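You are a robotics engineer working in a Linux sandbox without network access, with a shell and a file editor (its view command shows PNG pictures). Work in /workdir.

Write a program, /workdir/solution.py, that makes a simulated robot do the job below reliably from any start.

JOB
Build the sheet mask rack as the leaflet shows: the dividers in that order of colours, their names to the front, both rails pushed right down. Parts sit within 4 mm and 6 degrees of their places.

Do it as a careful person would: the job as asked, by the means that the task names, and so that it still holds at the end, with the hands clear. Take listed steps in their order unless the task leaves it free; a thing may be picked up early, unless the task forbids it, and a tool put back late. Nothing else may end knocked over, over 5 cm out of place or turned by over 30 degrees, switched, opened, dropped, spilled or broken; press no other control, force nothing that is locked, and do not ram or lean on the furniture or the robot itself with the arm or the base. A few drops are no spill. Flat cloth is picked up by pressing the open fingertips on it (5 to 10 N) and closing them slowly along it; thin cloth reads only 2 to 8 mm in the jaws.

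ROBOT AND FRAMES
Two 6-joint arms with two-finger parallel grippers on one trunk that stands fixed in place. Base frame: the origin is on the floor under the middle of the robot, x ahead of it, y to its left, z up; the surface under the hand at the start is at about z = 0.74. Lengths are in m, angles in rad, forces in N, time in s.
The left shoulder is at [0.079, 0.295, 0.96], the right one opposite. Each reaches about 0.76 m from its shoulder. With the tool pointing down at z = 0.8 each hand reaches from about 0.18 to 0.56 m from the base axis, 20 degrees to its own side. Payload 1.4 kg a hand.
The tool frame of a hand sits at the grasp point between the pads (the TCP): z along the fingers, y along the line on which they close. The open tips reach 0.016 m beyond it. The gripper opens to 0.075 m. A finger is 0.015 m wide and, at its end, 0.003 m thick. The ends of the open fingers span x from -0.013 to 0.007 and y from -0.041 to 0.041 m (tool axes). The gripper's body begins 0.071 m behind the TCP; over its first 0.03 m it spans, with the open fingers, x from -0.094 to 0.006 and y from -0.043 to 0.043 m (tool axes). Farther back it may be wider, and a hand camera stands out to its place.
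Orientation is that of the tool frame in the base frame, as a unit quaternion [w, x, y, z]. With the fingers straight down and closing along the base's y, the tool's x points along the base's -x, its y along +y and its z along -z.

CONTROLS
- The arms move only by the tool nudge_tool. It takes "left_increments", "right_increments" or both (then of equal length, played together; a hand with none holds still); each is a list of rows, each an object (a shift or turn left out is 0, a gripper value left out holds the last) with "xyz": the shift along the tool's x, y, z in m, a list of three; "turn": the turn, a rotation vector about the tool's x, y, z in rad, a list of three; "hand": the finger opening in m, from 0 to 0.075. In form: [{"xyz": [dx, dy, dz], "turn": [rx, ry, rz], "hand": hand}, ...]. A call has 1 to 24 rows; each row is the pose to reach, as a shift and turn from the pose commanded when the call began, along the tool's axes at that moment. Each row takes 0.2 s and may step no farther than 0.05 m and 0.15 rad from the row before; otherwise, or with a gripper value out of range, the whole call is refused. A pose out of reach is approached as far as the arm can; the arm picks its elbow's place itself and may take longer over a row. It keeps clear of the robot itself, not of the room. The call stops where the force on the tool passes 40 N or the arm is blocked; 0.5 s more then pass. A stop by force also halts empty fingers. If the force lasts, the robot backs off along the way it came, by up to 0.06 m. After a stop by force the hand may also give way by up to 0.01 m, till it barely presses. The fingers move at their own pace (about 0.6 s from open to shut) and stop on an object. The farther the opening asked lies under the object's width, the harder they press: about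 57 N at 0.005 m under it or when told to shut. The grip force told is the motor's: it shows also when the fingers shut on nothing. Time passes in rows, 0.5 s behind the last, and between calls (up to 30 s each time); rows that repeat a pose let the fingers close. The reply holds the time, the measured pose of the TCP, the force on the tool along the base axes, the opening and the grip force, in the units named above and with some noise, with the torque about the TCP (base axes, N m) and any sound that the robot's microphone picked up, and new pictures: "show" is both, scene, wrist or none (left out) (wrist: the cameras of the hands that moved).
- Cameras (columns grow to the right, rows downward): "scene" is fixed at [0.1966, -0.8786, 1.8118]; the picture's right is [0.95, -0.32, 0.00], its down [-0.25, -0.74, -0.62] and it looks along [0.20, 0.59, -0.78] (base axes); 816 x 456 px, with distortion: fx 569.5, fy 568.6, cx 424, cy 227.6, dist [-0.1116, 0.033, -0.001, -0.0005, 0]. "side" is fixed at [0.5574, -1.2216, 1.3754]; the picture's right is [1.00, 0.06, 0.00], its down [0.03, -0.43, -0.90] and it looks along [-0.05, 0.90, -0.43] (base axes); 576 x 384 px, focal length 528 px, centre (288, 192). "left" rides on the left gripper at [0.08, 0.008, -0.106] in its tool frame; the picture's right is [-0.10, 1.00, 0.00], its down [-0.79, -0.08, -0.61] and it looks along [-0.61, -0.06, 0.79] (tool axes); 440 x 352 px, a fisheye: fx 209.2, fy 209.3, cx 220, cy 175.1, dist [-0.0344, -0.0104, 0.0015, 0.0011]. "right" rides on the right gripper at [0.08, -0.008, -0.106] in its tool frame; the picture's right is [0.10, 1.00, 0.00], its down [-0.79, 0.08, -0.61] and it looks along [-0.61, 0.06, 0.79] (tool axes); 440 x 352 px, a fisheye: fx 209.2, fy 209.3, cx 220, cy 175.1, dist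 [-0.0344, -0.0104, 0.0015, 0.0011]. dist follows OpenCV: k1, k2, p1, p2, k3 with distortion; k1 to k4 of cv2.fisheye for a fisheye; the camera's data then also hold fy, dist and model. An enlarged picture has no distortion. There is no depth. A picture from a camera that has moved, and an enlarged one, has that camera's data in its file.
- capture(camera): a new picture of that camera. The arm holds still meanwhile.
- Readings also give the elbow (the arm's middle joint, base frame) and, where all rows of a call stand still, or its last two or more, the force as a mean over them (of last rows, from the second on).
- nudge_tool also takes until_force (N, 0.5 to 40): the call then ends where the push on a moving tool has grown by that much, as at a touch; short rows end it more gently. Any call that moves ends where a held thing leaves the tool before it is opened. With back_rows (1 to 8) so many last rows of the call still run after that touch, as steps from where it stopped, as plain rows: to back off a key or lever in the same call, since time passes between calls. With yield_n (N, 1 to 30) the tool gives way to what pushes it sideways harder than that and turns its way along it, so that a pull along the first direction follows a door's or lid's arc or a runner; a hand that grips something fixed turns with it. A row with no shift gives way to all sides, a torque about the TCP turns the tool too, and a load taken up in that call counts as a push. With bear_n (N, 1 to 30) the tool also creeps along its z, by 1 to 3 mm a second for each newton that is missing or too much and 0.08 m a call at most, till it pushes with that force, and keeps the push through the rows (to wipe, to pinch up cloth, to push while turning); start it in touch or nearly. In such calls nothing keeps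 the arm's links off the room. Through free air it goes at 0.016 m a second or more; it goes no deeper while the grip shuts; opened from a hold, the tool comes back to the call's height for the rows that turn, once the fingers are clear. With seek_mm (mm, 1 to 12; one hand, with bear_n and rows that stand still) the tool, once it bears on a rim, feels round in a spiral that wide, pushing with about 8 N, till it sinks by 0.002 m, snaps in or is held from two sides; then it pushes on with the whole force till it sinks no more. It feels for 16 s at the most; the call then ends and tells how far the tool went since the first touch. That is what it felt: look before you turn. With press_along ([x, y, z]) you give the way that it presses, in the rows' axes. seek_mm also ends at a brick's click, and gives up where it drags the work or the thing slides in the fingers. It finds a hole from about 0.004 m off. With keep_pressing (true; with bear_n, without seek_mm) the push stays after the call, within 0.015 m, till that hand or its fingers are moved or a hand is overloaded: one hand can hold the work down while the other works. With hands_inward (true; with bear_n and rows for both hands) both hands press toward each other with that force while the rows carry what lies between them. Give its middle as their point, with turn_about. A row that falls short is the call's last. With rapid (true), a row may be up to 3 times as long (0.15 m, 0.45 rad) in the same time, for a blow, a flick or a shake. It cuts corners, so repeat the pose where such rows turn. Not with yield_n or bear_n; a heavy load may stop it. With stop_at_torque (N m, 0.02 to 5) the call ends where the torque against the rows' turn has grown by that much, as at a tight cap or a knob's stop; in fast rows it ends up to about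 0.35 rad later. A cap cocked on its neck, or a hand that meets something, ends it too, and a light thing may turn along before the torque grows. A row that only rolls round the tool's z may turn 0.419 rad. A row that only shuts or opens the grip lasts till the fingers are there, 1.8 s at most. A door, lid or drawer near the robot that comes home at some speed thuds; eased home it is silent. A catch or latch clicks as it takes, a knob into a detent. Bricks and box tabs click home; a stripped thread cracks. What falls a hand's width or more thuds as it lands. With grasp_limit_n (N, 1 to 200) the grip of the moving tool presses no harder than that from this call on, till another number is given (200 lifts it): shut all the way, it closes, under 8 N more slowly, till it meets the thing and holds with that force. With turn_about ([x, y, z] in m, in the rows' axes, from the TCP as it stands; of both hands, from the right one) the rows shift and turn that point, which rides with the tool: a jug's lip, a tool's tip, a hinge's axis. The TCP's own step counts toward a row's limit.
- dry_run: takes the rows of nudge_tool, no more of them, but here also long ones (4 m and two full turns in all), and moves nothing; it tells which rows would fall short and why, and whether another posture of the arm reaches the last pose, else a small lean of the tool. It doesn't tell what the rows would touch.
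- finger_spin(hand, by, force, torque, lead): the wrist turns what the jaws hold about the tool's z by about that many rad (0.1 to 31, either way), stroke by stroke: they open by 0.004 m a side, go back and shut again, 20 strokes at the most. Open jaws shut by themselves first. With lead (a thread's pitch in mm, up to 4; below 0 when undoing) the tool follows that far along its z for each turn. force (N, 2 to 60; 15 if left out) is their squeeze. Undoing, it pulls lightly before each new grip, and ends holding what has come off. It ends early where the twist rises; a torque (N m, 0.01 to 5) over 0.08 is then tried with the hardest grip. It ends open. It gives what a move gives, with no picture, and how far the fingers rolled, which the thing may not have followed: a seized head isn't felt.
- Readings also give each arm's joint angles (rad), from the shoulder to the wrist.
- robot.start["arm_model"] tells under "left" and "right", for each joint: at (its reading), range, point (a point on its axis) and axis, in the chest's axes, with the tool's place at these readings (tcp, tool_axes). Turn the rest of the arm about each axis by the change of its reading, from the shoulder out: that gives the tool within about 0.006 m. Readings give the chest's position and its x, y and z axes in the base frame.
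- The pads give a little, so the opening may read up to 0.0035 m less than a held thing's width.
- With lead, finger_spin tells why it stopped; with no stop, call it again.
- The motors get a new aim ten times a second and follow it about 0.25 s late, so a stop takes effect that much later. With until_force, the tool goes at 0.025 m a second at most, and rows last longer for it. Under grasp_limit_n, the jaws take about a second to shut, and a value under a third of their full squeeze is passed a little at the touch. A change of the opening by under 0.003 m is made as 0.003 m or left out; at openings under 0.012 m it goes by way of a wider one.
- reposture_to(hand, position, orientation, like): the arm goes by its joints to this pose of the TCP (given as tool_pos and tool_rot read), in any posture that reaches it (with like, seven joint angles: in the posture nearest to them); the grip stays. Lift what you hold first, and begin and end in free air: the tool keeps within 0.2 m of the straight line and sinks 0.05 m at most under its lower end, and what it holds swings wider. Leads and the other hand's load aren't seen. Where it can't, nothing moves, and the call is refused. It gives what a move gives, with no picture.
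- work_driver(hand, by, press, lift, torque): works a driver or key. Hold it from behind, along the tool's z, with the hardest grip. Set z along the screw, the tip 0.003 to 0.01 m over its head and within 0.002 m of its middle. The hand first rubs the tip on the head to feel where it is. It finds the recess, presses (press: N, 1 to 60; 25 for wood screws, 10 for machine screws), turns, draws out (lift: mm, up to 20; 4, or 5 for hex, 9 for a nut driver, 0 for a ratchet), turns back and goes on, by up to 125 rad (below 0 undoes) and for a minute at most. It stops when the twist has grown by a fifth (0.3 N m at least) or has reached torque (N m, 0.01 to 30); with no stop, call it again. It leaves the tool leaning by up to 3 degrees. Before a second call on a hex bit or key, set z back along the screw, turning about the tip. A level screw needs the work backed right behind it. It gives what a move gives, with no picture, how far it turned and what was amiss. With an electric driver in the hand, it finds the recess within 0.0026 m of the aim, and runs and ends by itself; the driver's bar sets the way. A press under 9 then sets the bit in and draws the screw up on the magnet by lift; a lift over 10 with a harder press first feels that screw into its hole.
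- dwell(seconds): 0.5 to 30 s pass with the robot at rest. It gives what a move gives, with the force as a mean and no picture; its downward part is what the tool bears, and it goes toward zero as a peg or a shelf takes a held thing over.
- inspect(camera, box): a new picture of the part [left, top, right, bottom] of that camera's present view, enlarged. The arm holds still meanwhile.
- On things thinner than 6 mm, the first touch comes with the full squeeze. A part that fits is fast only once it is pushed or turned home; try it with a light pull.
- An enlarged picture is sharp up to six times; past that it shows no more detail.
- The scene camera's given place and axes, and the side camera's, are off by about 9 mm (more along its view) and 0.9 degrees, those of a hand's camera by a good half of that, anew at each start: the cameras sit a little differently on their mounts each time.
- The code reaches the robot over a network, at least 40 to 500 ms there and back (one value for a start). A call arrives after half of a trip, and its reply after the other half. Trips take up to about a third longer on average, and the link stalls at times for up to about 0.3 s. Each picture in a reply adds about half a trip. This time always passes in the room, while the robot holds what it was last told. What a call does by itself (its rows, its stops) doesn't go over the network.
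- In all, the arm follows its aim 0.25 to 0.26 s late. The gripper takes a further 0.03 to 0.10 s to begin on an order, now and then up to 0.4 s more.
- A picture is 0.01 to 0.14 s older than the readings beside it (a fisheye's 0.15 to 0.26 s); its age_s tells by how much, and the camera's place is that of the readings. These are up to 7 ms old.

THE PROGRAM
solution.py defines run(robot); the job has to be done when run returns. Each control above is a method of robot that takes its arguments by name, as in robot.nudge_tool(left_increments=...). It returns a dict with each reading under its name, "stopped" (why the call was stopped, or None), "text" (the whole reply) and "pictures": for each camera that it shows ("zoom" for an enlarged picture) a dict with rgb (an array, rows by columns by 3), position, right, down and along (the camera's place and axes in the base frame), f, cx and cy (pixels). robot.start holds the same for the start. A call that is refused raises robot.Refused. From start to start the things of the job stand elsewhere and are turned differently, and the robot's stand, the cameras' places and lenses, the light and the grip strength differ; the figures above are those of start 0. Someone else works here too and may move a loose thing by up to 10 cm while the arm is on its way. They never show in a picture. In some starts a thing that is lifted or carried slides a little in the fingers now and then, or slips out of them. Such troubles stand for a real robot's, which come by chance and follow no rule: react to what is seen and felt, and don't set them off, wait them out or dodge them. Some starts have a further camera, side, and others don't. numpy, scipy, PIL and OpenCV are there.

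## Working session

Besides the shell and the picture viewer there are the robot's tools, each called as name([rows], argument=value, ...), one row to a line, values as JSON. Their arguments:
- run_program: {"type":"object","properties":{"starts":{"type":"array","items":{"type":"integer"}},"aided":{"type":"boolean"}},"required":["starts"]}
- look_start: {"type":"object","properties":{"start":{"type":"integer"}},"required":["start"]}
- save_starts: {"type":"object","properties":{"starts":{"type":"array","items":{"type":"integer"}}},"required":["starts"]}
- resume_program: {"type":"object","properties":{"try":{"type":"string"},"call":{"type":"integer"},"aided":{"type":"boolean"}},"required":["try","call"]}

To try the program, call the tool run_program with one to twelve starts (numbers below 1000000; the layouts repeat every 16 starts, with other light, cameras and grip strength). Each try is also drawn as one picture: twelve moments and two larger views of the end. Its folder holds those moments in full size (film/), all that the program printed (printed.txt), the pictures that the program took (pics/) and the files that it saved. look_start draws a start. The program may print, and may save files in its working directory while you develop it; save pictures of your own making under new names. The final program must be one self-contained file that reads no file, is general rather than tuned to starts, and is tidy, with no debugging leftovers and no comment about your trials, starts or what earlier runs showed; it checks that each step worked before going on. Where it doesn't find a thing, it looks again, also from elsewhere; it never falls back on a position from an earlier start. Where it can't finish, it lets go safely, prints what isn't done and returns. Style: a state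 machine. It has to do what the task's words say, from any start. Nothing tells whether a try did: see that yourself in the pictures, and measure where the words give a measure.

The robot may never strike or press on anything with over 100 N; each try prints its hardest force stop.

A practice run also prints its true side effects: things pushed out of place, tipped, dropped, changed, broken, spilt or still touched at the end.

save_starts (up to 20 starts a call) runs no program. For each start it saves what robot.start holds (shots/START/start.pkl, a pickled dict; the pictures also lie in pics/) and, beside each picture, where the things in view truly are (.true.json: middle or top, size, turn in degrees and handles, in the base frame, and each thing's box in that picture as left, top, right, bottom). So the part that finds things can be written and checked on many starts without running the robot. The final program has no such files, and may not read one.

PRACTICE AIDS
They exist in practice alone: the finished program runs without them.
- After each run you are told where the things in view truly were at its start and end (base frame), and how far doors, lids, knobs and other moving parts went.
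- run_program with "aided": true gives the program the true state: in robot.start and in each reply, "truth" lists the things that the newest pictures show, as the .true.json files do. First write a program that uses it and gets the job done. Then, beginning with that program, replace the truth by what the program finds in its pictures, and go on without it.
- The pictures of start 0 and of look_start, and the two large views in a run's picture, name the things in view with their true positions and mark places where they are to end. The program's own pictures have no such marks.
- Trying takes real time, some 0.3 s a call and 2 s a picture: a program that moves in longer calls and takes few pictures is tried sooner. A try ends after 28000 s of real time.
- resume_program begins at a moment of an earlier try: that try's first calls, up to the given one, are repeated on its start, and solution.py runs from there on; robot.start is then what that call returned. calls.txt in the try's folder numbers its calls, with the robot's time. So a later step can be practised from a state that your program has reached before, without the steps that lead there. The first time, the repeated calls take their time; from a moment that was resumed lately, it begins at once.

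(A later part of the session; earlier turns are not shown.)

```bash
cd /workdir && sed -n 1,290p src/g_job.py
```

```text
# ----------------------------------------------------------------------------------- the job

WIDE_OPEN = 75 * MM
LEEWAY = 3 * MM
RAIL_TILT = 14
LEANING, NEARLY_UPRIGHT = 2 * MM, 1.5 * MM
PULLS = np.array([0, 12, 24, 35, 55, 75, 100]) * MM
MOST_OUT_OF_PLACE = 43 * MM
MOST_STEPS, MOST_NUDGES = 90, 5


class Job:
    """The state machine: each state is a method that returns the next state."""

    def __init__(self, robot):
        self.cell, self.failures = Cell(robot), (Setback, robot.Refused, ValueError)
        self.part = self.arm = self.watcher = self.grasp = self.handover = self.berth = self.way = None
        self.pulls, self.tries, self.nudges, self.steps = {}, 0, 0, Counter()

    def run(self):
        state = self.survey
        while state:
            self.steps[self.part] += 1
            if self.steps[self.part] > MOST_STEPS:
                state = self.finish
            try:
                state = state()
            except self.failures as setback:
                print(f"{state.__name__}: {setback}")
                self.steps[self.part] += 5
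                self.cell.setbacks += 1
                state = self.recover

    # Moves and looks that several states share.

    @property
    def touch(self):
        """The force that counts as a touch; it grows with each setback, lest it is only friction."""
        return 10 + 3 * min(self.cell.setbacks + self.tries, 6)

    @property
    def for_good(self):
        """Whether the part at hand is bound for its own seat."""
        return np.allclose(self.berth, self.part.seat)

    @staticmethod
    def check(arm, stopped=None):
        if arm.load and not arm.feels(arm.load):
            raise Setback(f"the {arm.load.name} has slipped out")
        if stopped:
            raise Setback(f"the {arm.side} arm was stopped: {stopped}")

    def move(self, arm, *poses, **options):
        self.check(arm, arm.move(*poses, **options))

    def travel(self, arm, *goals):
        """Goes to the first of the goals to which there is a free way."""
        other = self.cell.other(arm)
        for attempt, goal in enumerate(goals[:3] * 2):
            if attempt == len(goals[:3]) and not other.load:
                self.park(other)
            poses = route(self.cell, arm, goal)
            if poses is not None:
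                return self.move(arm, *poses)
        raise Setback(f"the {arm.side} arm has no free way")

    def park(self, arm):
        goal = tool_pose([0.31, arm.sign * 0.36, 0.98], np.pi, 0)
        poses = route(self.cell, arm, goal) if np.abs(goal - arm.pose).max() > 0.03 else None
        if poses is not None:
            self.move(arm, *poses)
        if arm is self.watcher:
            self.watcher = None

    def make_room(self, arm, poses):
        """Sends the other arm away if it stands near these poses."""
        other = self.cell.other(arm)
        ignore = [body for body in self.cell.bodies() if not body.rides_on(other.hand)]
        if clearance(self.cell, arm, poses, ignore=ignore, table=False).min() < 0.8 * FAR:
            self.park(other)

    def find(self, arm, stand, pinned=False):
        cell = self.cell
        for shift in ((0, 0), (0, 0), (-0.07, 0.05), (0.07, -0.05), (0, 0.12), (0, -0.12), (0, 0)):
            goal = overview(arm, stand.pose[:2, 3] + shift)
            self.make_room(arm, [goal])
            self.travel(arm, goal)
            if not arm.calibrated:
                cell.calibrate(arm)
            if arm.lessons and stand in cell.stands and cell.look([arm], stand, least=0.85):
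                return
            if cell.locate(arm, stand, pinned):
                return
        raise Setback(f"the {stand.name} is not to be seen")

    def look(self, arms, stand, unrest=1.0):
        shown = [self.part] if self.part and self.part.known and self.part.parent in (stand, *(arm.hand for arm in arms)) else []
        views = self.cell.look(arms, stand, shown, unrest) or self.cell.look(arms, stand, shown, 3 * unrest)
        if views is None:
            raise Setback(f"the {stand.name} is not where it was")
        if shown and not self.part.known:
            raise Setback(f"the {self.part.name} is not where it was")
        return views

    def look_at_rack(self):
        return self.look([arm for arm in (self.watcher, self.arm) if arm], self.cell.base)

    def sees_part(self, views):
        return self.cell.share(views, [self.part]) > 0.72

    def look_from(self, arm, stand, points, side, rank=0):
        """Takes the camera to where it sees the points from that side of the stand, and looks."""
        self.park(self.cell.other(arm))
        poses = vantage(self.cell, arm, transform(stand.pose, points), stand.pose[:3, :3] @ side)
        self.travel(arm, *(poses[rank:] or poses))
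        return self.look([arm], stand)

    def sight_load(self, holder):
        if not self.cell.look_at_load(holder):
            raise Setback(f"the {self.part.name} is not seen in the hand")

    def reach_for(self, arm, body, grip, opening):
        """Takes the fingers to a grip on a stand or on a part in it, with looks on the way."""
        stand, back = body.parent or body, body.shape.backed_off(grip[None])[0]
        near = shifted(grip, unit(back[:3, 3] - grip[:3, 3]) * 12 * MM)

        def entry():
            """Clear of the body and, as far as the arm reaches, over its top even if it leans."""
            pose = body.rest_pose @ back
            poses = [shifted(pose, share * (transform(body.pose, back[:3, 3]) - pose[:3, 3])) for share in (1, 0.5, 0)]
            return poses[np.argmax(np.minimum(arm.solve(poses)[1], 4 * MM))]

        self.make_room(arm, [body.rest_pose @ grip, entry()])
        arm.grip(opening)
        self.travel(arm, stand_off(self.cell, arm, entry()))
        self.look([arm], stand)
        self.travel(arm, entry())
        self.look([arm], stand)
        self.move(arm, entry(), body.rest_pose @ near, pace=10 * MM, rest=3, until_force=self.touch + 2)
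        self.look([arm], stand)
        self.check(arm, arm.home_in(body.rest_pose @ near, spread(0.8, 0.8)))
        self.move(arm, body.rest_pose @ grip, pace=5 * MM, rest=3, until_force=self.touch + 2)

    def let_go(self, arm, part):
        """Opens the fingers as far as there is room, and draws them off the part."""
        arm.load = None
        roomy = [opening for opening in part.narrow + np.array([4, 8]) * MM
                 if clearance(self.cell, arm, [arm.pose], opening, ignore=[part])[0] > 3 * MM]
        arm.grip(max(roomy, default=part.narrow))
        self.move(arm, part.pose @ part.shape.backed_off(invert(part.pose) @ arm.pose[None])[0], pace=10 * MM)

    def best_grip(self, body, grips, merits, opening, leeway=0.0):
        """The hand and the grip that suit a body best where it is."""
        rated = {arm: merits(arm) + rate(self.cell, arm, body, body.rest_pose, grips, opening, leeway)
                 for arm in self.cell.arms.values()}
        arm = max(rated, key=lambda arm: rated[arm].max())
        if rated[arm].max() == -np.inf:
            raise Setback(f"neither hand can get at the {body.name}")
        return arm, grips[rated[arm].argmax()]

    def slide(self, stand, distance):
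        """Hooks a finger into a stand's front and slides it that far to the back (or to the front)."""
        cell = self.cell
        opening, tilt = (0, 25 * DEG) if distance > 0 else (26 * MM, 0)
        tip = frame(stand.shape.HOOKS[int(distance > 0)], -EY * tilt) @ frame(-EX * (opening / 2 + 1.7 * MM))
        hooks = tip @ fingertip_poses(lattice([0], [0], [0], [-90, 90], [-30, -15, 0, 15, 30]))
        end = stand.pose @ frame(EX * (distance + np.sign(distance) * 20 * MM))
        arm, hook = self.best_grip(stand, hooks, lambda arm: rate(cell, arm, stand, end, hooks, opening, 30 * MM)
                                   - np.abs(hooks[:, 1, 2]), opening)
        self.reach_for(arm, stand, hook, opening)
        start, play, lag = stand.pose, np.sign(distance) * (2 if stand is cell.base else 5) * MM, 0.0
        goal = start @ frame(EX * (distance + play)) @ hook
        for _ in range(3):
            self.move(arm, goal, pace=4 * MM)
            behind = start[:3, 0] @ (goal[:3, 3] - arm.pose[:3, 3])
            lag += behind
            if abs(behind) < 3 * MM:
                break
        stand.local = start @ frame(EX * (distance - behind))
        self.move(arm, shifted(arm.pose, -lag * start[:3, 0]), pace=8 * MM)
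        self.move(arm, stand.pose @ hook @ BACK_OFF, pace=10 * MM)
        try:
            self.look([arm], stand, unrest=2)
        finally:
            stand.drawn += transform(invert(stand.pose), start[:3, 3])[0]

    def berths(self):
        """Where on the base the part at hand may go: its seat, and for a plate the free front groove."""
        front = self.cell.plates[-1].seat
        return [self.part.seat] + [front] * (not self.part.is_rail and self.part.parent is not self.cell.base)

    def releases(self, berth):
        """The poses in which the part at hand can be let go there."""
        base, part = self.cell.base.pose, self.part
        if part.is_rail:
            return [base @ part.lowered([0, 0, 5], RAIL_TILT, turn) for turn in (0, np.pi)]
        return [base @ berth]

    def rate_setting(self, arm, grips, berth, leeway=0.0):
        return np.array([rate(self.cell, arm, self.part, pose, grips, self.part.narrow, leeway)
                         for pose in self.releases(berth)])

    def way_in(self):
        """The poses of the part from just above its seat to home, and the point that leads.

        A plate dips one corner into the groove, slides it to the groove's end and then levels out.
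        A rail, tilted to keep the fingers off the plates, combs their ears into line, moves in against
        their shoulders and slides down these into the notches.
        """
        base, part = self.cell.base.pose, self.part
        if part.is_rail:
            sways = self.cell.sways() / MM
            aim = (sways.min() + sways.max()) / 2 + (0, 1.2, -1.2, 0)[self.tries]
            shifts = (aim, 6, 25), (aim, 6, 17), (aim / 2, 6, 13.5), (0, -4.5, 11.5), (0, -4, 6), (0, -1, 1)
            return [base @ part.lowered(shift, RAIL_TILT, self.way * np.pi) for shift in shifts], np.eye(4)
        corner = frame(EY * self.way * part.shape.high[1])
        return [base @ self.berth @ corner @ frame([0, self.way * y * MM, z * MM], -EX * self.way * tilt * DEG) @ invert(corner)
                for y, z, tilt in ((-2.5, 19, 3), (-2.5, 9.5, 3), (2, 9, 3), (1, 6, 0.5), (0, -4, 0))], corner

    def stray_plate(self):
        """The plate to stand upright next, if the rack leans or its plates lean both ways."""
        cell, sways = self.cell, self.cell.sways()
        fewest = min(np.flatnonzero(sways > LEANING), np.flatnonzero(sways < -LEANING), key=len)
        if self.nudges >= MOST_NUDGES:
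            return None
        if self.part is None:
            return cell.plates[-1] if abs(np.median(sways)) > NEARLY_UPRIGHT else None
        return cell.plates[fewest[-1]] if len(fewest) and not any(rail.placed for rail in cell.rails.values()) else None

    # The states.

    def survey(self):
        """Each free hand finds the base and its own tray, and what is in them."""
        cell = self.cell
        for count, arm in enumerate(arm for arm in cell.arms.values() if not arm.load):
            tray, rail = cell.trays[arm.side], cell.rails[arm.side]
            arm.grip(WIDE_OPEN)
            self.find(arm, cell.base, pinned=count > 0)
            self.find(arm, tray)
            cell.take_stock(arm, tray)
            if not rail.known:
                cell.find_rail(arm, rail, tray)
            self.park(arm)
        return self.carry if self.arm and self.arm.load else self.next_part

    def next_part(self):
        cell = self.cell
        part = next((part for part in cell.parts if not part.placed), None)
        if part is not self.part:
            cell.setbacks = self.nudges = 0
        self.part, self.watcher, self.tries = part, None, 0
        if part is None:
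            return self.tidy_up
        if not part.known:
            return self.search
        if part.is_rail and part.parent is cell.base:
            return self.press
        return self.straighten if part.is_rail and self.stray_plate() else self.plan

    def search(self):
        """Looks for a missing part in the trays and on the base, from several sides."""
        cell, part = self.cell, self.part
        for rank in (0, 8, 20):
            for arm, stand in [*((arm, cell.trays[arm.side]) for arm in cell.arms.values()), (cell.arms["right"], cell.base)]:
                views = self.look_from(arm, stand, lattice(stand.shape.SLOTS, [-60 * MM, 60 * MM], [90 * MM]), -EX, rank)
                if not part.is_rail:
                    cell.take_stock(arm, stand)
                elif stand is cell.base:
                    cell.gap_under(views, part, part.seat)
                else:
                    cell.find_rail(arm, part, stand)
                if part.known:
                    return self.next_part
        raise Setback(f"the {part.name} is not to be seen")

    def plan(self):
        """Chooses the hand and the grip for the pick, and what has to be drawn nearer first."""
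        cell, part = self.cell, self.part
        stands, (grips, holds) = (part.parent, cell.base), grips_for(part)

        def nearer(stand, pull):
            return stand.imagined_at(stand.local @ frame(-EX * pull))

        @cache
        def picking(arm, pull):
            with nearer(part.parent, pull):
                return holds + rate(cell, arm, part, part.rest_pose, grips, part.wide)
```

```bash
cd /workdir && sed -n 290,560p src/g_job.py; cat dev/wrap.py; cat build.sh
```

```text
        @cache
        def setting(arm, pull):
            with nearer(cell.base, pull):
                return [holds + self.rate_setting(arm, grips, berth).max(0) for berth in self.berths()]

        def trouble(pulls):
            return sum(20 * MM + pull + 0.1 * (stand.drawn + pull + 5 * MM > MOST_OUT_OF_PLACE)
                       for stand, pull in zip(stands, pulls) if pull)

        for pulls in sorted(itertools.product(PULLS, PULLS), key=trouble):
            if part.parent is cell.base and pulls[0] != pulls[1]:
                continue
            choice = choose_grasp(cell, part, {arm: picking(arm, pulls[0]) for arm in cell.arms.values()},
                                  *({arm: setting(arm, pulls[1])[i] for arm in cell.arms.values()} for i in (0, -1)))
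            if choice:
                self.arm, self.grasp = choice
                self.pulls = {stand: pull + 5 * MM for stand, pull in zip(stands, pulls) if pull}
                return self.draw_nearer if self.pulls else self.pick
        raise Setback(f"neither hand can bring the {part.name} to its place")

    def draw_nearer(self):
        for stand, pull in self.pulls.items():
            self.slide(stand, -pull)
        return self.plan

    def pick(self):
        arm, part = self.arm, self.part
        self.reach_for(arm, part, self.grasp, part.wide)
        part.local = upright(part.local)
        if not arm.take(part):
            part.known = False
            raise Setback(f"the fingers missed the {part.name}")
        self.move(arm, shifted(arm.pose, EZ * 30 * MM), pace=8 * MM)
        return self.carry

    def carry(self):
        """Decides how the part gets to its seat: straight, by the other hand or by the front groove."""
        cell, part, arm = self.cell, self.part, self.arm
        grip, (grips, holds) = invert(part.local), grips_for(part)
        for self.berth in self.berths():
            if self.rate_setting(arm, grip[None], self.berth, LEEWAY).max() > -np.inf:
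                return self.approach
            taking = holds + self.rate_setting(cell.other(arm), grips, self.berth, LEEWAY / 2).max(0)
            self.handover = choose_handover(cell, part, arm, grip, taking)
            if self.handover:
                return self.hand_over
        return self.put_back

    def hand_over(self):
        cell, part, giver = self.cell, self.part, self.arm
        taker, (take, place) = cell.other(giver), self.handover
        back = part.shape.backed_off(take[None])[0]
        self.make_room(giver, [place @ invert(part.local)])
        self.travel(giver, place @ invert(part.local))
        taker.grip(part.wide)
        face = transform(part.pose, part.shape.face)
        self.travel(taker, *vantage(cell, taker, face, -np.sign(part.pose[0, 0]) * part.pose[:3, 0]))
        self.sight_load(giver)
        if hand_gaps(invert(part.local)[None], take[None]) < HANDS_APART / 2:
            return self.carry
        self.travel(taker, part.pose @ back)
        self.sight_load(giver)
        self.move(taker, part.pose @ back, part.pose @ take, pace=12 * MM)
        self.sight_load(giver)
        self.check(taker, taker.home_in(part.pose @ take, spread(1, 1)))
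        if not taker.take(part):
            raise Setback(f"the fingers missed the {part.name}")
        self.arm = taker
        self.let_go(giver, part)
        return self.carry

    def put_back(self):
        """Stands the part in a tray, to grip it anew or to be rid of it."""
        cell, part, arm = self.cell, self.part, self.arm
        if part.is_rail:
            places = [(tray, RAIL_IN_TRAY @ frame(turn=EZ * turn))
                      for tray in cell.trays.values() if not cell.riders(tray) for turn in (0, np.pi)]
        else:
            places = [(tray, slot) for tray in cell.trays.values() for slot in cell.free_slots(tray, tray.slots_seen_used)]
        grip = invert(part.local)[None]
        merits = [rate(cell, arm, part, tray.pose @ place, grip, part.narrow, LEEWAY)[0] for tray, place in places]
        if max(merits, default=-np.inf) == -np.inf:
            raise Setback(f"there is no place to put the {part.name} down")
        tray, place = places[np.argmax(merits)]

        def above(height):
            return shifted(tray.pose @ place @ invert(part.local), EZ * height * MM)

        self.make_room(arm, [above(0)])
        self.travel(arm, above(50))
        for height in (28, 22):
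            self.look([arm], tray)
            self.check(arm, arm.home_in(above(height), spread(0.7, 0.5)))
        arm.move(above(-6), pace=2.5 * MM, until_force=self.touch)
        if arm.pose[2, 3] > above(9)[2, 3]:
            raise Setback(f"the {part.name} does not go into the {tray.name}")
        part.parent, part.local = tray, place
        self.let_go(arm, part)
        return self.next_part

    def approach(self):
        """Brings the part near its seat and the other hand's camera to where it sees both."""
        cell, part, arm = self.cell, self.part, self.arm
        watcher, grip = cell.other(arm), invert(part.local)
        turn = int(self.rate_setting(arm, grip[None], self.berth, LEEWAY).argmax())
        self.way = turn if part.is_rail else 1 if transform(grip, EZ * -30 * MM)[1] > 0 else -1
        goal = self.releases(self.berth)[turn] @ grip
        near = shifted(goal, cell.base.pose[:3, :3] @ part.waiting)
        self.make_room(arm, [goal, near])
        self.travel(arm, near)
        side = cell.base.pose[:3, :3] @ [-1, np.sign(part.seat[1, 3]), 0]
        with arm.hand.imagined_at(shifted(goal, EZ * 18 * MM)):
            poses = vantage(cell, watcher, transform(part.pose, part.shape.face), side, [near, goal @ BACK_OFF])
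        self.travel(watcher, *poses)
        self.watcher, self.tries = watcher, 0
        return self.align

    def align(self):
        part, arm = self.part, self.arm
        tolerance = spread([1.3, 0.7, 2] if part.is_rail else [0.8, 1.3, 2], [1, 1.2, 0.6])
        for _ in range(6):
            if not self.sees_part(self.look_at_rack()):
                raise Setback(f"the {part.name} is not seen in the hand")
            if self.rate_setting(arm, invert(part.local)[None], self.berth, 1.5 * LEEWAY).max() == -np.inf:
                return self.carry
            (hover, *_), lead = self.way_in()
            miss = np.abs(difference(hover @ lead, part.pose @ lead))
            if (miss < tolerance).all():
                break
            if miss[3:].max() > 15 * DEG:
                return self.approach
            self.check(arm, arm.home_in(hover @ invert(part.local), spread(0.7, 0.5)))
            if arm.fell_short:
                raise Setback(f"the {arm.side} arm does not reach the {part.name}'s place")
        return self.insert

    def insert(self):
        """Lowers the part along its way in; one that sticks on the last stretch gets a second push."""
        base, part, arm = self.cell.base, self.part, self.arm
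        ends = lattice([0], [part.shape.low[1], part.shape.high[1]], [0])
        start = invert(base.pose) @ arm.pose
        for first in (1, -3 if part.is_rail else -2):
            arm.move(*(self.way_in()[0][first:] @ invert(part.local)), pace=2.5 * MM, until_force=self.touch)
            self.check(arm)
            seen = self.sees_part(self.look_at_rack())
            gap = transform(part.pose, ends)[:, 2].max() - self.releases(self.berth)[0][2, 3] if seen else np.inf
            if not 2 * MM < gap < (6 if part.is_rail else 12) * MM:
                break
        if -8 * MM < gap < (2 * MM if part.is_rail else part.play):
            return self.release
        self.move(arm, shifted(arm.pose, EZ * 8 * MM), base.pose @ start, pace=4 * MM)
        self.tries += 1
        if self.tries > 3:
            raise Setback(f"the {part.name} does not go in")
        return self.align

    def release(self):
        """Lets go. A seated plate is tipped to the back of its play, so that all stand alike for the rails."""
        base, part, arm = self.cell.base, self.part, self.arm
        part.attach(base)
        if not part.is_rail and self.for_good:
            arm.load = None
            arm.grip(part.narrow)
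            push = arm.width / 2 - part.shape.high[0] + MOST_SWAY * (arm.pose[2, 3] - part.pose[2, 3])
            self.move(arm, shifted(arm.pose, push * base.pose[:3, 0]), pace=3 * MM, rest=2)
        self.let_go(arm, part)
        self.tries = 0
        return self.press if part.is_rail else self.verify

    def press(self):
        """Pushes a rail right down with the closed fingertips."""
        cell, part = self.cell, self.part
        part.local, self.berth = shifted(part.seat, EX * np.median(cell.sways())), part.seat
        grips, holds = grips_for(part)
        spots = part.lowered([0, 1, 12 + 9], 5) @ grips
        arm, spot = self.best_grip(cell.base, spots, lambda arm: holds + 3 * (arm is self.arm), 0, LEEWAY)
        self.arm, self.watcher = arm, self.watcher if arm is self.arm else None
        self.reach_for(arm, cell.base, spot, 0)
        arm.move(shifted(cell.base.pose @ spot, -EZ * (12 + self.touch) * MM), pace=2.5 * MM, until_force=self.touch)
        self.move(arm, cell.base.pose @ spot, cell.base.pose @ spot @ BACK_OFF, pace=10 * MM)
        return self.verify

    def verify(self):
        """Checks that the part has gone home. One that has not is pressed harder or set anew."""
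        part = self.part
        self.arm.grip(part.wide)
        gap = self.cell.gap_under(self.look_at_rack(), part, self.berth)
        part.placed = gap < part.play and self.for_good
        self.tries += 1
        if gap < part.play:
            return self.next_part
        if part.is_rail and part.known and self.tries < 3:
            return self.press
        raise Setback(f"the {part.name} has not gone home")

    def straighten(self):
        """Stands a leaning plate upright with a slow, light pinch; rails take the others along."""
        cell, plate = self.cell, self.stray_plate()
        self.nudges += 1
        grips, holds = grips_for(plate)
        arm, grip = self.best_grip(plate, grips, lambda arm: grips[:, 2, 3] / (20 * MM) + np.minimum(holds, 0.5), plate.wide, LEEWAY)
        self.reach_for(arm, plate, grip, plate.wide)
        arm.grip(0, force=3)
        plate.local = upright(plate.local)
        self.let_go(arm, plate)
        self.look([arm], cell.base)
        return self.next_part

    def recover(self):
        """Draws both hands back and surveys the table anew."""
        self.tries = 0
        for arm in self.cell.arms.values():
            if arm.load and not arm.feels(arm.load):
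                arm.load.known, arm.load = False, None
            if not arm.load and self.part:
                arm.grip(max(arm.width, self.part.narrow + 8 * MM))
            if clearance(self.cell, arm, [arm.pose])[0] < 25 * MM:
                arm.move(shifted(arm.pose, EZ * 35 * MM) if arm.load else arm.pose @ BACK_OFF, pace=8 * MM)
        for arm in self.cell.arms.values():
            self.park(arm)
        return self.survey

    def tidy_up(self):
        """Puts back what was drawn far, and stands the rack upright."""
        for stand in self.cell.stands:
            if stand.drawn > MOST_OUT_OF_PLACE and self.cell.setbacks < 4:
                self.slide(stand, stand.drawn - MOST_OUT_OF_PLACE / 2)
        return self.straighten if self.stray_plate() else self.look_over

    def look_over(self):
        """Checks from both sides that the rails are right down and that the rack is upright."""
        cell = self.cell
        for side, rail in cell.rails.items():
            arm = cell.arms[side]
            views = self.look_from(arm, cell.base, transform(rail.seat, rail.shape.face), [-0.5, arm.sign, 0])
            rail.placed, rail.known = cell.gap_under(views, rail, rail.seat) < rail.play, True
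        return self.finish if all(part.placed for part in cell.parts) and not self.stray_plate() else self.next_part

    def finish(self):
        """Puts down what is still held, takes the hands away and tells what is not done."""
        cell = self.cell
        if self.arm and self.arm.load:
            with suppress(*self.failures):
                self.put_back()
        for arm in cell.arms.values():
            with suppress(*self.failures):
                if arm.load:
                    self.park(arm)
                    arm.move(shifted(arm.pose, -EZ * 0.22), pace=5 * MM, until_force=8)
                    self.let_go(arm, arm.load)
                self.park(arm)
        missing = [part.name for part in cell.parts if not part.placed]
        if missing:
            print("Not in place:", ", ".join(missing))
        elif abs(np.median(cell.sways())) > LEANING:
            print("The rack is built, but it still leans.")
        else:
            print("The rack is built.")


def run(robot):
    Job(robot).run()


# ======== development only ========
import pickle as _pk, time as _time, traceback as _tb, copy as _copy
np.set_printoptions(precision=2, suppress=True, linewidth=220)


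def _objects(job):
    c = job.cell
    named = {"job": job, "cell": c, "base": c.base}
    for b in [*c.trays.values(), *c.parts]:
        named[b.name] = b
    for a in c.arms.values():
        named.update({a.side + " arm": a, a.hand.name: a.hand, a.camera.name: a.camera,
                      a.side + " f0": a.fingers[0], a.side + " f1": a.fingers[1]})
    return named


def _snapshot(job):
    named = _objects(job); ids = {id(o): n for n, o in named.items()}
    def enc(v):
        if id(v) in ids: return ("@ref", ids[id(v)])
        if isinstance(v, Counter): return ("@counter", [(enc(k), x) for k, x in v.items()])
        if isinstance(v, list): return [enc(x) for x in v]
        if isinstance(v, set): return ("@set", [enc(x) for x in v])
        if isinstance(v, dict): return ("@dict", [(enc(k), enc(x)) for k, x in v.items()])
        if isinstance(v, tuple) and v and id(v[0]) in ids: return ("@tuple", [enc(x) for x in v])
        if isinstance(v, View) or callable(v): return None
        return _copy.deepcopy(v)
    skip = {"robot", "shape", "kinematics", "lens", "seat", "wide", "narrow", "depth", "waiting", "Refused", "random", "failures"}
    return {n: {k: enc(v) for k, v in vars(o).items() if k not in skip and not callable(v)} for n, o in named.items()}


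def _restore(job, snap):
    named = _objects(job)
    def dec(v):
        if isinstance(v, tuple) and len(v) == 2 and isinstance(v[0], str):
            if v[0] == "@ref": return named[v[1]]
            if v[0] == "@counter": return Counter({dec(k): x for k, x in v[1]})
            if v[0] == "@tuple": return tuple(dec(x) for x in v[1])
            if v[0] == "@set": return {dec(x) for x in v[1]}
            if v[0] == "@dict": return {dec(k): dec(x) for k, x in v[1]}
        if isinstance(v, list): return [dec(x) for x in v]
        return _copy.deepcopy(v)
    for n, d in snap.items():
        for k, v in d.items():
            if k != "touch" and not callable(getattr(named[n], k, None)): setattr(named[n], k, dec(v))


def _strip(reply):
    r = dict(reply)
    if r.get("pictures"):
        r["pictures"] = {k: {a: b for a, b in p.items() if a != "rgb"} for k, p in r["pictures"].items()}
    return r


class _Recorder:
    def __init__(s, robot):
        s.real, s.start, s.Refused = robot, robot.start, robot.Refused
        s.log = {"start": _strip(robot.start), "calls": {}, "snaps": []}
        s.n, s.truth, s.t = 0, {}, 0
        s.note(robot.start)

    def note(s, r):
        t = r.get("truth")
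        if t:
            s.truth = t
        s.t = r.get("t", s.t)

    def __getattr__(s, name):
        def call(**kw):
            r = getattr(s.real, name)(**kw)
            s.n += 1
            s.log["calls"][s.n] = (name, kw, _strip(r))
            s.note(r)
            far = [k for k in r if "out of reach" in k or "clear of" in k]
            if r["stopped"] or far or r.get("heard"):
                print("   call", s.n, "STOP" if r["stopped"] else "", (r["stopped"] or "")[:80], far and (far, r[far[0]]) or "", r.get("heard", ""))
            return r
        return call


def _draw(view, bodies, targets, s=2, gain=1.3):
    im = cv2.resize(np.clip(view.rgb[:, :, ::-1] * gain, 0, 255).astype(np.uint8), None, fx=s, fy=s, interpolation=cv2.INTER_CUBIC)
    for t in targets:
        tr = Traces(view, t, bodies)
        if not len(tr.weight): continue
        o, st = tr.search(8); ok = agreement(o, st, np.zeros(len(o)), 1.0).max(1) / 0.25
        for p, k, g in zip(tr.pixels, tr.kind, ok):
            c = (0, 255, 0) if g > .6 else (0, 255, 255) if g > .3 else (0, 0, 255)
            if k == SEAM: c = (255, 255, 0) if g > .5 else (255, 0, 255)
            cv2.circle(im, tuple(np.round(((p + .5) * s - .5) * 16).astype(int)), 12, c, -1, cv2.LINE_AA, 4)
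    return im


def _desc(g):
    return 'y%+.0f z%.0f h%+d l%+.0f' % (g[1, 3] * 1e3, g[2, 3] * 1e3, np.sign(g[1, 0]), np.degrees(np.arcsin(-g[2, 0])))


def _instrument(job, rec):
    """Snapshots and one line of print for every state and look."""
    cell = job.cell
    def wrap_state(name):
        inner = getattr(job, name)
        def state(*a, **k):
            rec.log["snaps"].append((rec.n, name, (), _snapshot(job)))
            if name == "next_part" and _STOP_AFTER and job.part and job.part.placed and job.part.name.startswith(_STOP_AFTER):
                return None
            if name == "recover" and (cell.setbacks > 4 or rec.n > 1100):
                print("dev: gave up"); return None
            held = job.part and isinstance(getattr(job.part.parent, "shape", None), PalmShape)
            print("%3d t%.0f cpu%.0f %s %s %s %s" % (rec.n, rec.t, _time.process_time(), name.upper(), job.part.name if job.part else "", job.arm.side if job.arm else "",
                  _desc(invert(job.part.local)) if held else _desc(job.grasp) if name == "pick" else
                  {s.name: round(d / MM) for s, d in job.pulls.items()} if name == "draw_nearer" else ""), flush=True)
            return inner(*a, **k)
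        state.__name__ = name
        setattr(job, name, state)
    for name in _STATES:
        if hasattr(job, name): wrap_state(name)
    def wrap_look(name):
        inner = getattr(cell, name)
        def look(*a, **k):
            names = {id(o): n for n, o in _objects(job).items()}
            enc = lambda v: [enc(x) for x in v] if isinstance(v, list) else ("@ref", names[id(v)]) if id(v) in names else v
            rec.log["snaps"].append((rec.n, "cell." + name, ([enc(x) for x in a], k), _snapshot(job)))
            before = {b: b.pose for b in [cell.base, *cell.trays.values(), *(x.hand for x in cell.arms.values())]}
            loads = {x.load: x.load.local for x in cell.arms.values() if x.load}
            views, view = [], cell.view
            def spy(*b, **c):
                views.append(view(*b, **c)); return views[-1]
            cell.view = spy
            try: result = inner(*a, **k)
            finally: del cell.view
            msg = "      %d %s %s" % (rec.n, name, "ok" if result or name == "find_rail" and a[1].known else "-" if name == "take_stock" else "FAIL")
            for b, p in before.items():
                d = difference(p, b.pose)
                if np.abs(d).max() > 1e-6: msg += " %s %.1f/%.1f" % (b.name.replace("left ", "L").replace("right ", "R"), np.linalg.norm(d[:3]) / MM, np.linalg.norm(d[3:]) / DEG)
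            for b, p in loads.items():
                d = difference(p, b.local); msg += " load %.1f/%.1f" % (np.linalg.norm(d[:3]) / MM, np.linalg.norm(d[3:]) / DEG)
            if name != "calibrate":
                targets = [b for b in cell.bodies() if not isinstance(b.shape, GRIPPER)]
                for v in views[-2 if name == "look" else -1:]:
                    stand = [x for x in a if isinstance(x, Body)]
                    if name == 'find_rail': msg += ' at ' + str(difference(RAIL_IN_TRAY, a[1].local) / spread(1, 1))
                    if stand: msg += " [%s %.0f %.2f]" % (v.camera.name[0], *support([v], cell.bodies(), cell.fixtures(stand[0])))
                    for b in loads: msg += " (%.0f %.2f)" % support([v], cell.bodies(), [b])
            if job.part and job.part.known and name == "look" and a[1] is cell.base:
                msg += " off " + str(difference(cell.base.pose @ job.part.seat, job.part.pose) / spread(1, 1))
            if name == "look" and a[1] is cell.base and all(p.placed for p in cell.plates):
                msg += " sway " + " ".join("%.1f" % s for s in cell.sways() / MM)
            print(msg, flush=True)
            return result
        setattr(cell, name, look)
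    for name in _LOOKS:
        if hasattr(cell, name): wrap_look(name)


_STATES = ("survey next_part plan pick carry hand_over approach align insert release press verify search draw_nearer recover "
           "tidy_up look_over straighten put_back retrieve finish").split()
_LOOKS = "calibrate locate take_stock look look_at_load find_rail".split()


def run(robot):
    rec = _Recorder(robot)
    if _RESUME:
        old = _pk.load(open(_RESUME[0] + "/log.pkl", "rb"))
        rec.start = old["start"]; rec.log["start"] = old["start"]; rec.n = _RESUME[1]
        for k, p in rec.start["pictures"].items():
            if k in ("left", "right"): p["rgb"] = np.zeros((352, 440, 3), np.uint8)
    job = Job(rec)
    _instrument(job, rec)
    import sys as _sys
    out, _sys.stdout = _sys.stdout, open("trace.txt", "w")
    try:
        if _RESUME:
            n, name, _, snap = [s for s in old["snaps"] if s[0] == _RESUME[1] and not s[1].startswith("cell.")][0]
            _restore(job, snap)
            job.survey = getattr(job, _RESUME[2] if len(_RESUME) > 2 else name)
        job.run()
    except Exception:
        print(_tb.format_exc())
    finally:
        rec.log["snaps"].append((rec.n, "end", (), _snapshot(job)))
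        _pk.dump(rec.log, open("log.pkl", "wb"))
        _sys.stdout.close(); _sys.stdout = out
        import re as _re
        lines = open("trace.txt").read().splitlines()
        for l in [l for l in lines if not _re.match(r"\s*(\d+ (t\d|\w+ (ok|-))|call \d+ STOP stopped in row \d+ \(\w+ hand\): the force on the tool changed)", l)][-8:]: print(l[:130])
#!/bin/bash
# build.sh final | build.sh dev [stop_after] [resume_run call [state]]
cd /workdir
cat src/*.py > solution.py
if [ "$1" = dev ]; then
  cat dev/wrap.py >> solution.py
  echo "_STOP_AFTER = '$2'" >> solution.py
  if [ -n "$3" ]; then echo "_RESUME = ('/workdir/runs/$3', $4, ${5:+'$5'})" >> solution.py; else echo "_RESUME = None" >> solution.py; fi
  [ -n "$EXTRA" ] && cat $EXTRA >> solution.py
fi
python3 -m py_compile solution.py && wc -l solution.py
```

```bash
cd /workdir && cat t28.py; cat regress.py; cat ed.py; cat summ.sh; ls runs
```

```text
import rp,sys
from rp import *
V=[]
for run in ('020_start19','020_start24','020_start25','020_start20','020_start7','020_start10','018_start1'):
    R=Replay(run);k=0
    for s in R.log['snaps']:
        if s[1]!='cell.look' or 'tray' not in s[2][0][1][1]: continue
        R.at(s[0]+1,True);tray=rp._dev._objects(R.job)[s[2][0][1][1]]
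        if len(R.cell.fixtures(tray))>1: continue
        _,res,views=R.relook(s[0]+1)
        if R.cell.share(views,[tray])<.8: continue
        v=views[0];v.camera=Body('c',local=v.camera.pose)
        grip=[Body('g',b.shape,local=b.pose) for b in R.cell.bodies() if isinstance(b.shape,GRIPPER)]
        V.append((v,tray.pose,-30 if tray.name[0]=='r' else 15,grip))
print(len(V))
def make(first,top=20,half=50,end=12,slot=2.5,drop=2,rim=12,L=140,W=115,wall=3):
    S=TrayShape();S.edges=S.edges[:0]
    def ring(inset,h,radius=12):
        angles=np.radians(np.repeat([0,90,180,270],3)+np.tile([0,45,90],4))
        c=np.repeat([(1,1),(-1,1),(-1,-1),(1,-1)],3,0)*[L-radius,W-radius]
        return np.insert(c+(radius-inset)*np.c_[np.cos(angles),np.sin(angles)],2,h,1)
    S.add_loop(ring(0,rim),EZ);S.add_loop(ring(wall,rim),EZ,SEAM,.5,inward=True);S.add_loop(ring(0,0)[::-1],-EZ,weight=.5)
    box=[(105+end,half),(first-end,half),(first-end,-half),(105+end,-half)]
    S.add_loop(np.insert(box,2,top,1),EZ,SEAM)
    S.add_loop(np.insert(box,2,4,1),EZ,SEAM)
    for x in range(first,106,45):
        for s in(-1,1): S.add_edge([x+s*slot,-half+2,top-drop],[x+s*slot,half-2,top-drop],EZ,-s*EX,DARK)
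    S.high[2]=.03
    S.distance=lambda p:np.minimum(np.maximum(box_distance(p,[1-L,1-W,-50],[L-1,W-1,rim]),-box_distance(p,[3-L,3-W,4],[L-3,W-3,90])),box_distance(p,[first-end,-half,0],[105+end,half,top-drop-.2]))
    return S
poses=[x[1] for x in V]
def total(P,keep=False):
    S={f:make(f,**P) for f in(-30,15)};tot=[]
    for i,(v,_,first,grip) in enumerate(V):
        T=Body('t',S[first],'grey',local=poses[i])
        fit([v],grip+[T],[T],{T:spread(5,1.5) if keep else spread(2,.5)},rough=keep)
        t=Traces(v,T,grip+[T]);tot.append(t.weight@agreement(*t.search(5),np.zeros(len(t.weight)),.8).max(1)/t.weight.sum())
        if keep: poses[i]=T.local
    return np.mean(tot)
P=dict(top=20,half=50,end=12,slot=2.5,drop=2,rim=12,L=140,W=115,wall=3)
for it in range(3):
    best=total(P,True);best=total(P)
    for k in P:
        for d in(1,-1):
            d*=.5 if it==2 else 1;gain=False
            while True:
                s=total({**P,k:P[k]+d})
                if s<=best+.0005: break
                best=s;P[k]+=d;gain=True
            if gain: break
    print(round(best,4),P,flush=True)
ims=[]
for i in range(0,len(V),max(1,len(V)//6)):
    v,_,first,grip=V[i];T=Body('t',make(first,**P),'grey',local=poses[i]);ims.append(rp._dev._draw(v,grip+[T],[T],s=2,gain=1.1))
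mont(ims[:6],'/workdir/v/a.png',3,660)
print(np.array([difference(V[i][1],poses[i])/spread(1,1) for i in range(len(V))]).round(1)[:,:3].T)
"""python3 regress.py RUN [from to]: replays every look with the present code; prints weak or wrong ones"""
import sys,rp,time
from rp import *
R=Replay(sys.argv[1]);lo,hi=(int(sys.argv[2]),int(sys.argv[3])) if len(sys.argv)>2 else (0,1e9)
errs=[];t0=time.time();cnt=0;sh=[]
for a in R.log['snaps']:
    if a[1] not in('cell.look','cell.look_at_load') or not lo<=a[0]<=hi: continue
    R.at(a[0]+1,True);c=R.cell;p=R.job.part;L={x.load:x.load.local for x in c.arms.values() if x.load}
    name,res,views=R.relook(a[0]+1);n=R.n;cnt+=1;msg=''
    bad=not res
    for b,l in L.items():
        d=difference(l,b.local)/spread(1,1);s=support(views,c.bodies(),[b])[1];msg+=' load %.0f/%.0f s%.2f'%(np.linalg.norm(d[:3]),np.linalg.norm(d[3:]),s)
        bad|=np.abs(d).max()>5 or s<.78
    if name=='cell.look':
        stand=rp._dev._objects(R.job)[a[2][0][1][1]]
        for v in views:
            s=support([v],c.bodies(),c.fixtures(stand));msg+=' [%s %.0f %.2f]'%(v.camera.name[0],*s);bad|=s[1]<.8;sh.append(s[1])
        T=[t for k in range(a[0]+1,n+1) for t in R.log['calls'][k][2].get('truth') or []]
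        B=[t for t in T if t['name']=='grooved base'];P=[t for t in T if p and(t['name']==p.name or p.is_rail and 'rail' in t['name'])]
        if B and P and stand is c.base and p.known and (p.parent is c.base or p in L and len(views)>1):
            tb=frame([*B[0]['centre'][:2],B[0]['centre'][2]-.0115],EZ*np.radians(B[0]['yaw']+90))
            m=transform(invert(c.base.pose)@p.pose,(p.shape.low+p.shape.high)/2)
            e=min((m-transform(invert(tb),t['centre']) for t in P),key=np.linalg.norm)/MM
            errs.append(e);msg+=' err %s'%e.round(1);bad|=np.abs(e).max()>3
    if bad: print(n,name[5:],'ok' if res else 'FAIL',p and p.name[:9],msg,flush=True)
errs=np.array(errs);print(cnt,'looks %.1fs each; mean share %.3f;'%((time.time()-t0)/cnt,np.mean(sh)),len(errs),'median',np.median(errs,0).round(1),'p90',np.percentile(np.abs(errs),90,axis=0).round(1))
def sub(f,a,b,n=1):
    f='/workdir/src/'+{'a':'a_geometry','b':'b_shapes','c':'c_vision','d':'d_arm','e':'e_cell','f':'f_planner','g':'g_job'}[f]+'.py'
    s=open(f).read(); assert s.count(a)>=1,(f,a); assert n!=1 or s.count(a)==1,('many',a); open(f,'w').write(s.replace(a,b))
def between(f,a,b,new):
    f='/workdir/src/'+{'a':'a_geometry','b':'b_shapes','c':'c_vision','d':'d_arm','e':'e_cell','f':'f_planner','g':'g_job'}[f]+'.py'
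    s=open(f).read(); i=s.index(a); j=s.index(b,i); open(f,'w').write(s[:i]+new+s[j:])
#!/bin/bash
# summ.sh RUN : oddities of each start's trace
for d in runs/$1*; do echo "== $d $(tail -2 $d/trace.txt | tr '\n' ' ' | cut -c1-90)"; grep -v "^ *[0-9]* t[0-9]* cpu\| ok\|take_stock -\|STOP stopped in row [0-9]* ([a-z]* hand): the force on the tool changed\|rack is built" $d/trace.txt | cut -c1-150 | head -${2:-14}; grep -c "" /dev/null >/dev/null; grep -o "DRAW_NEARER.*\|PUT_BACK.*\|STRAIGHTEN\|HAND_OVER\|SEARCH.*" $d/trace.txt | sed 's/ *$//' | sort | uniq -c | tr -s ' ' | tr '\n' ';'; echo; done
002_start0
003_start0
004_start0
005_start0
006_start1
006_start10
006_start11
006_start2
006_start3
006_start4
006_start5
006_start9
007_start17
007_start22
007_start28
007_start35
007_start47
007_start56
008_start0
009_start0
010_start0
011_start0
012_start0
013_start0
013_start1
013_start5
014_start0
015_start0
016_start1
016_start12
016_start5
016_start6
017_start1
017_start6
018_start1
018_start10
018_start15
018_start2
018_start5
018_start7
019_start2
020_start10
020_start19
020_start20
020_start24
020_start25
020_start7
```

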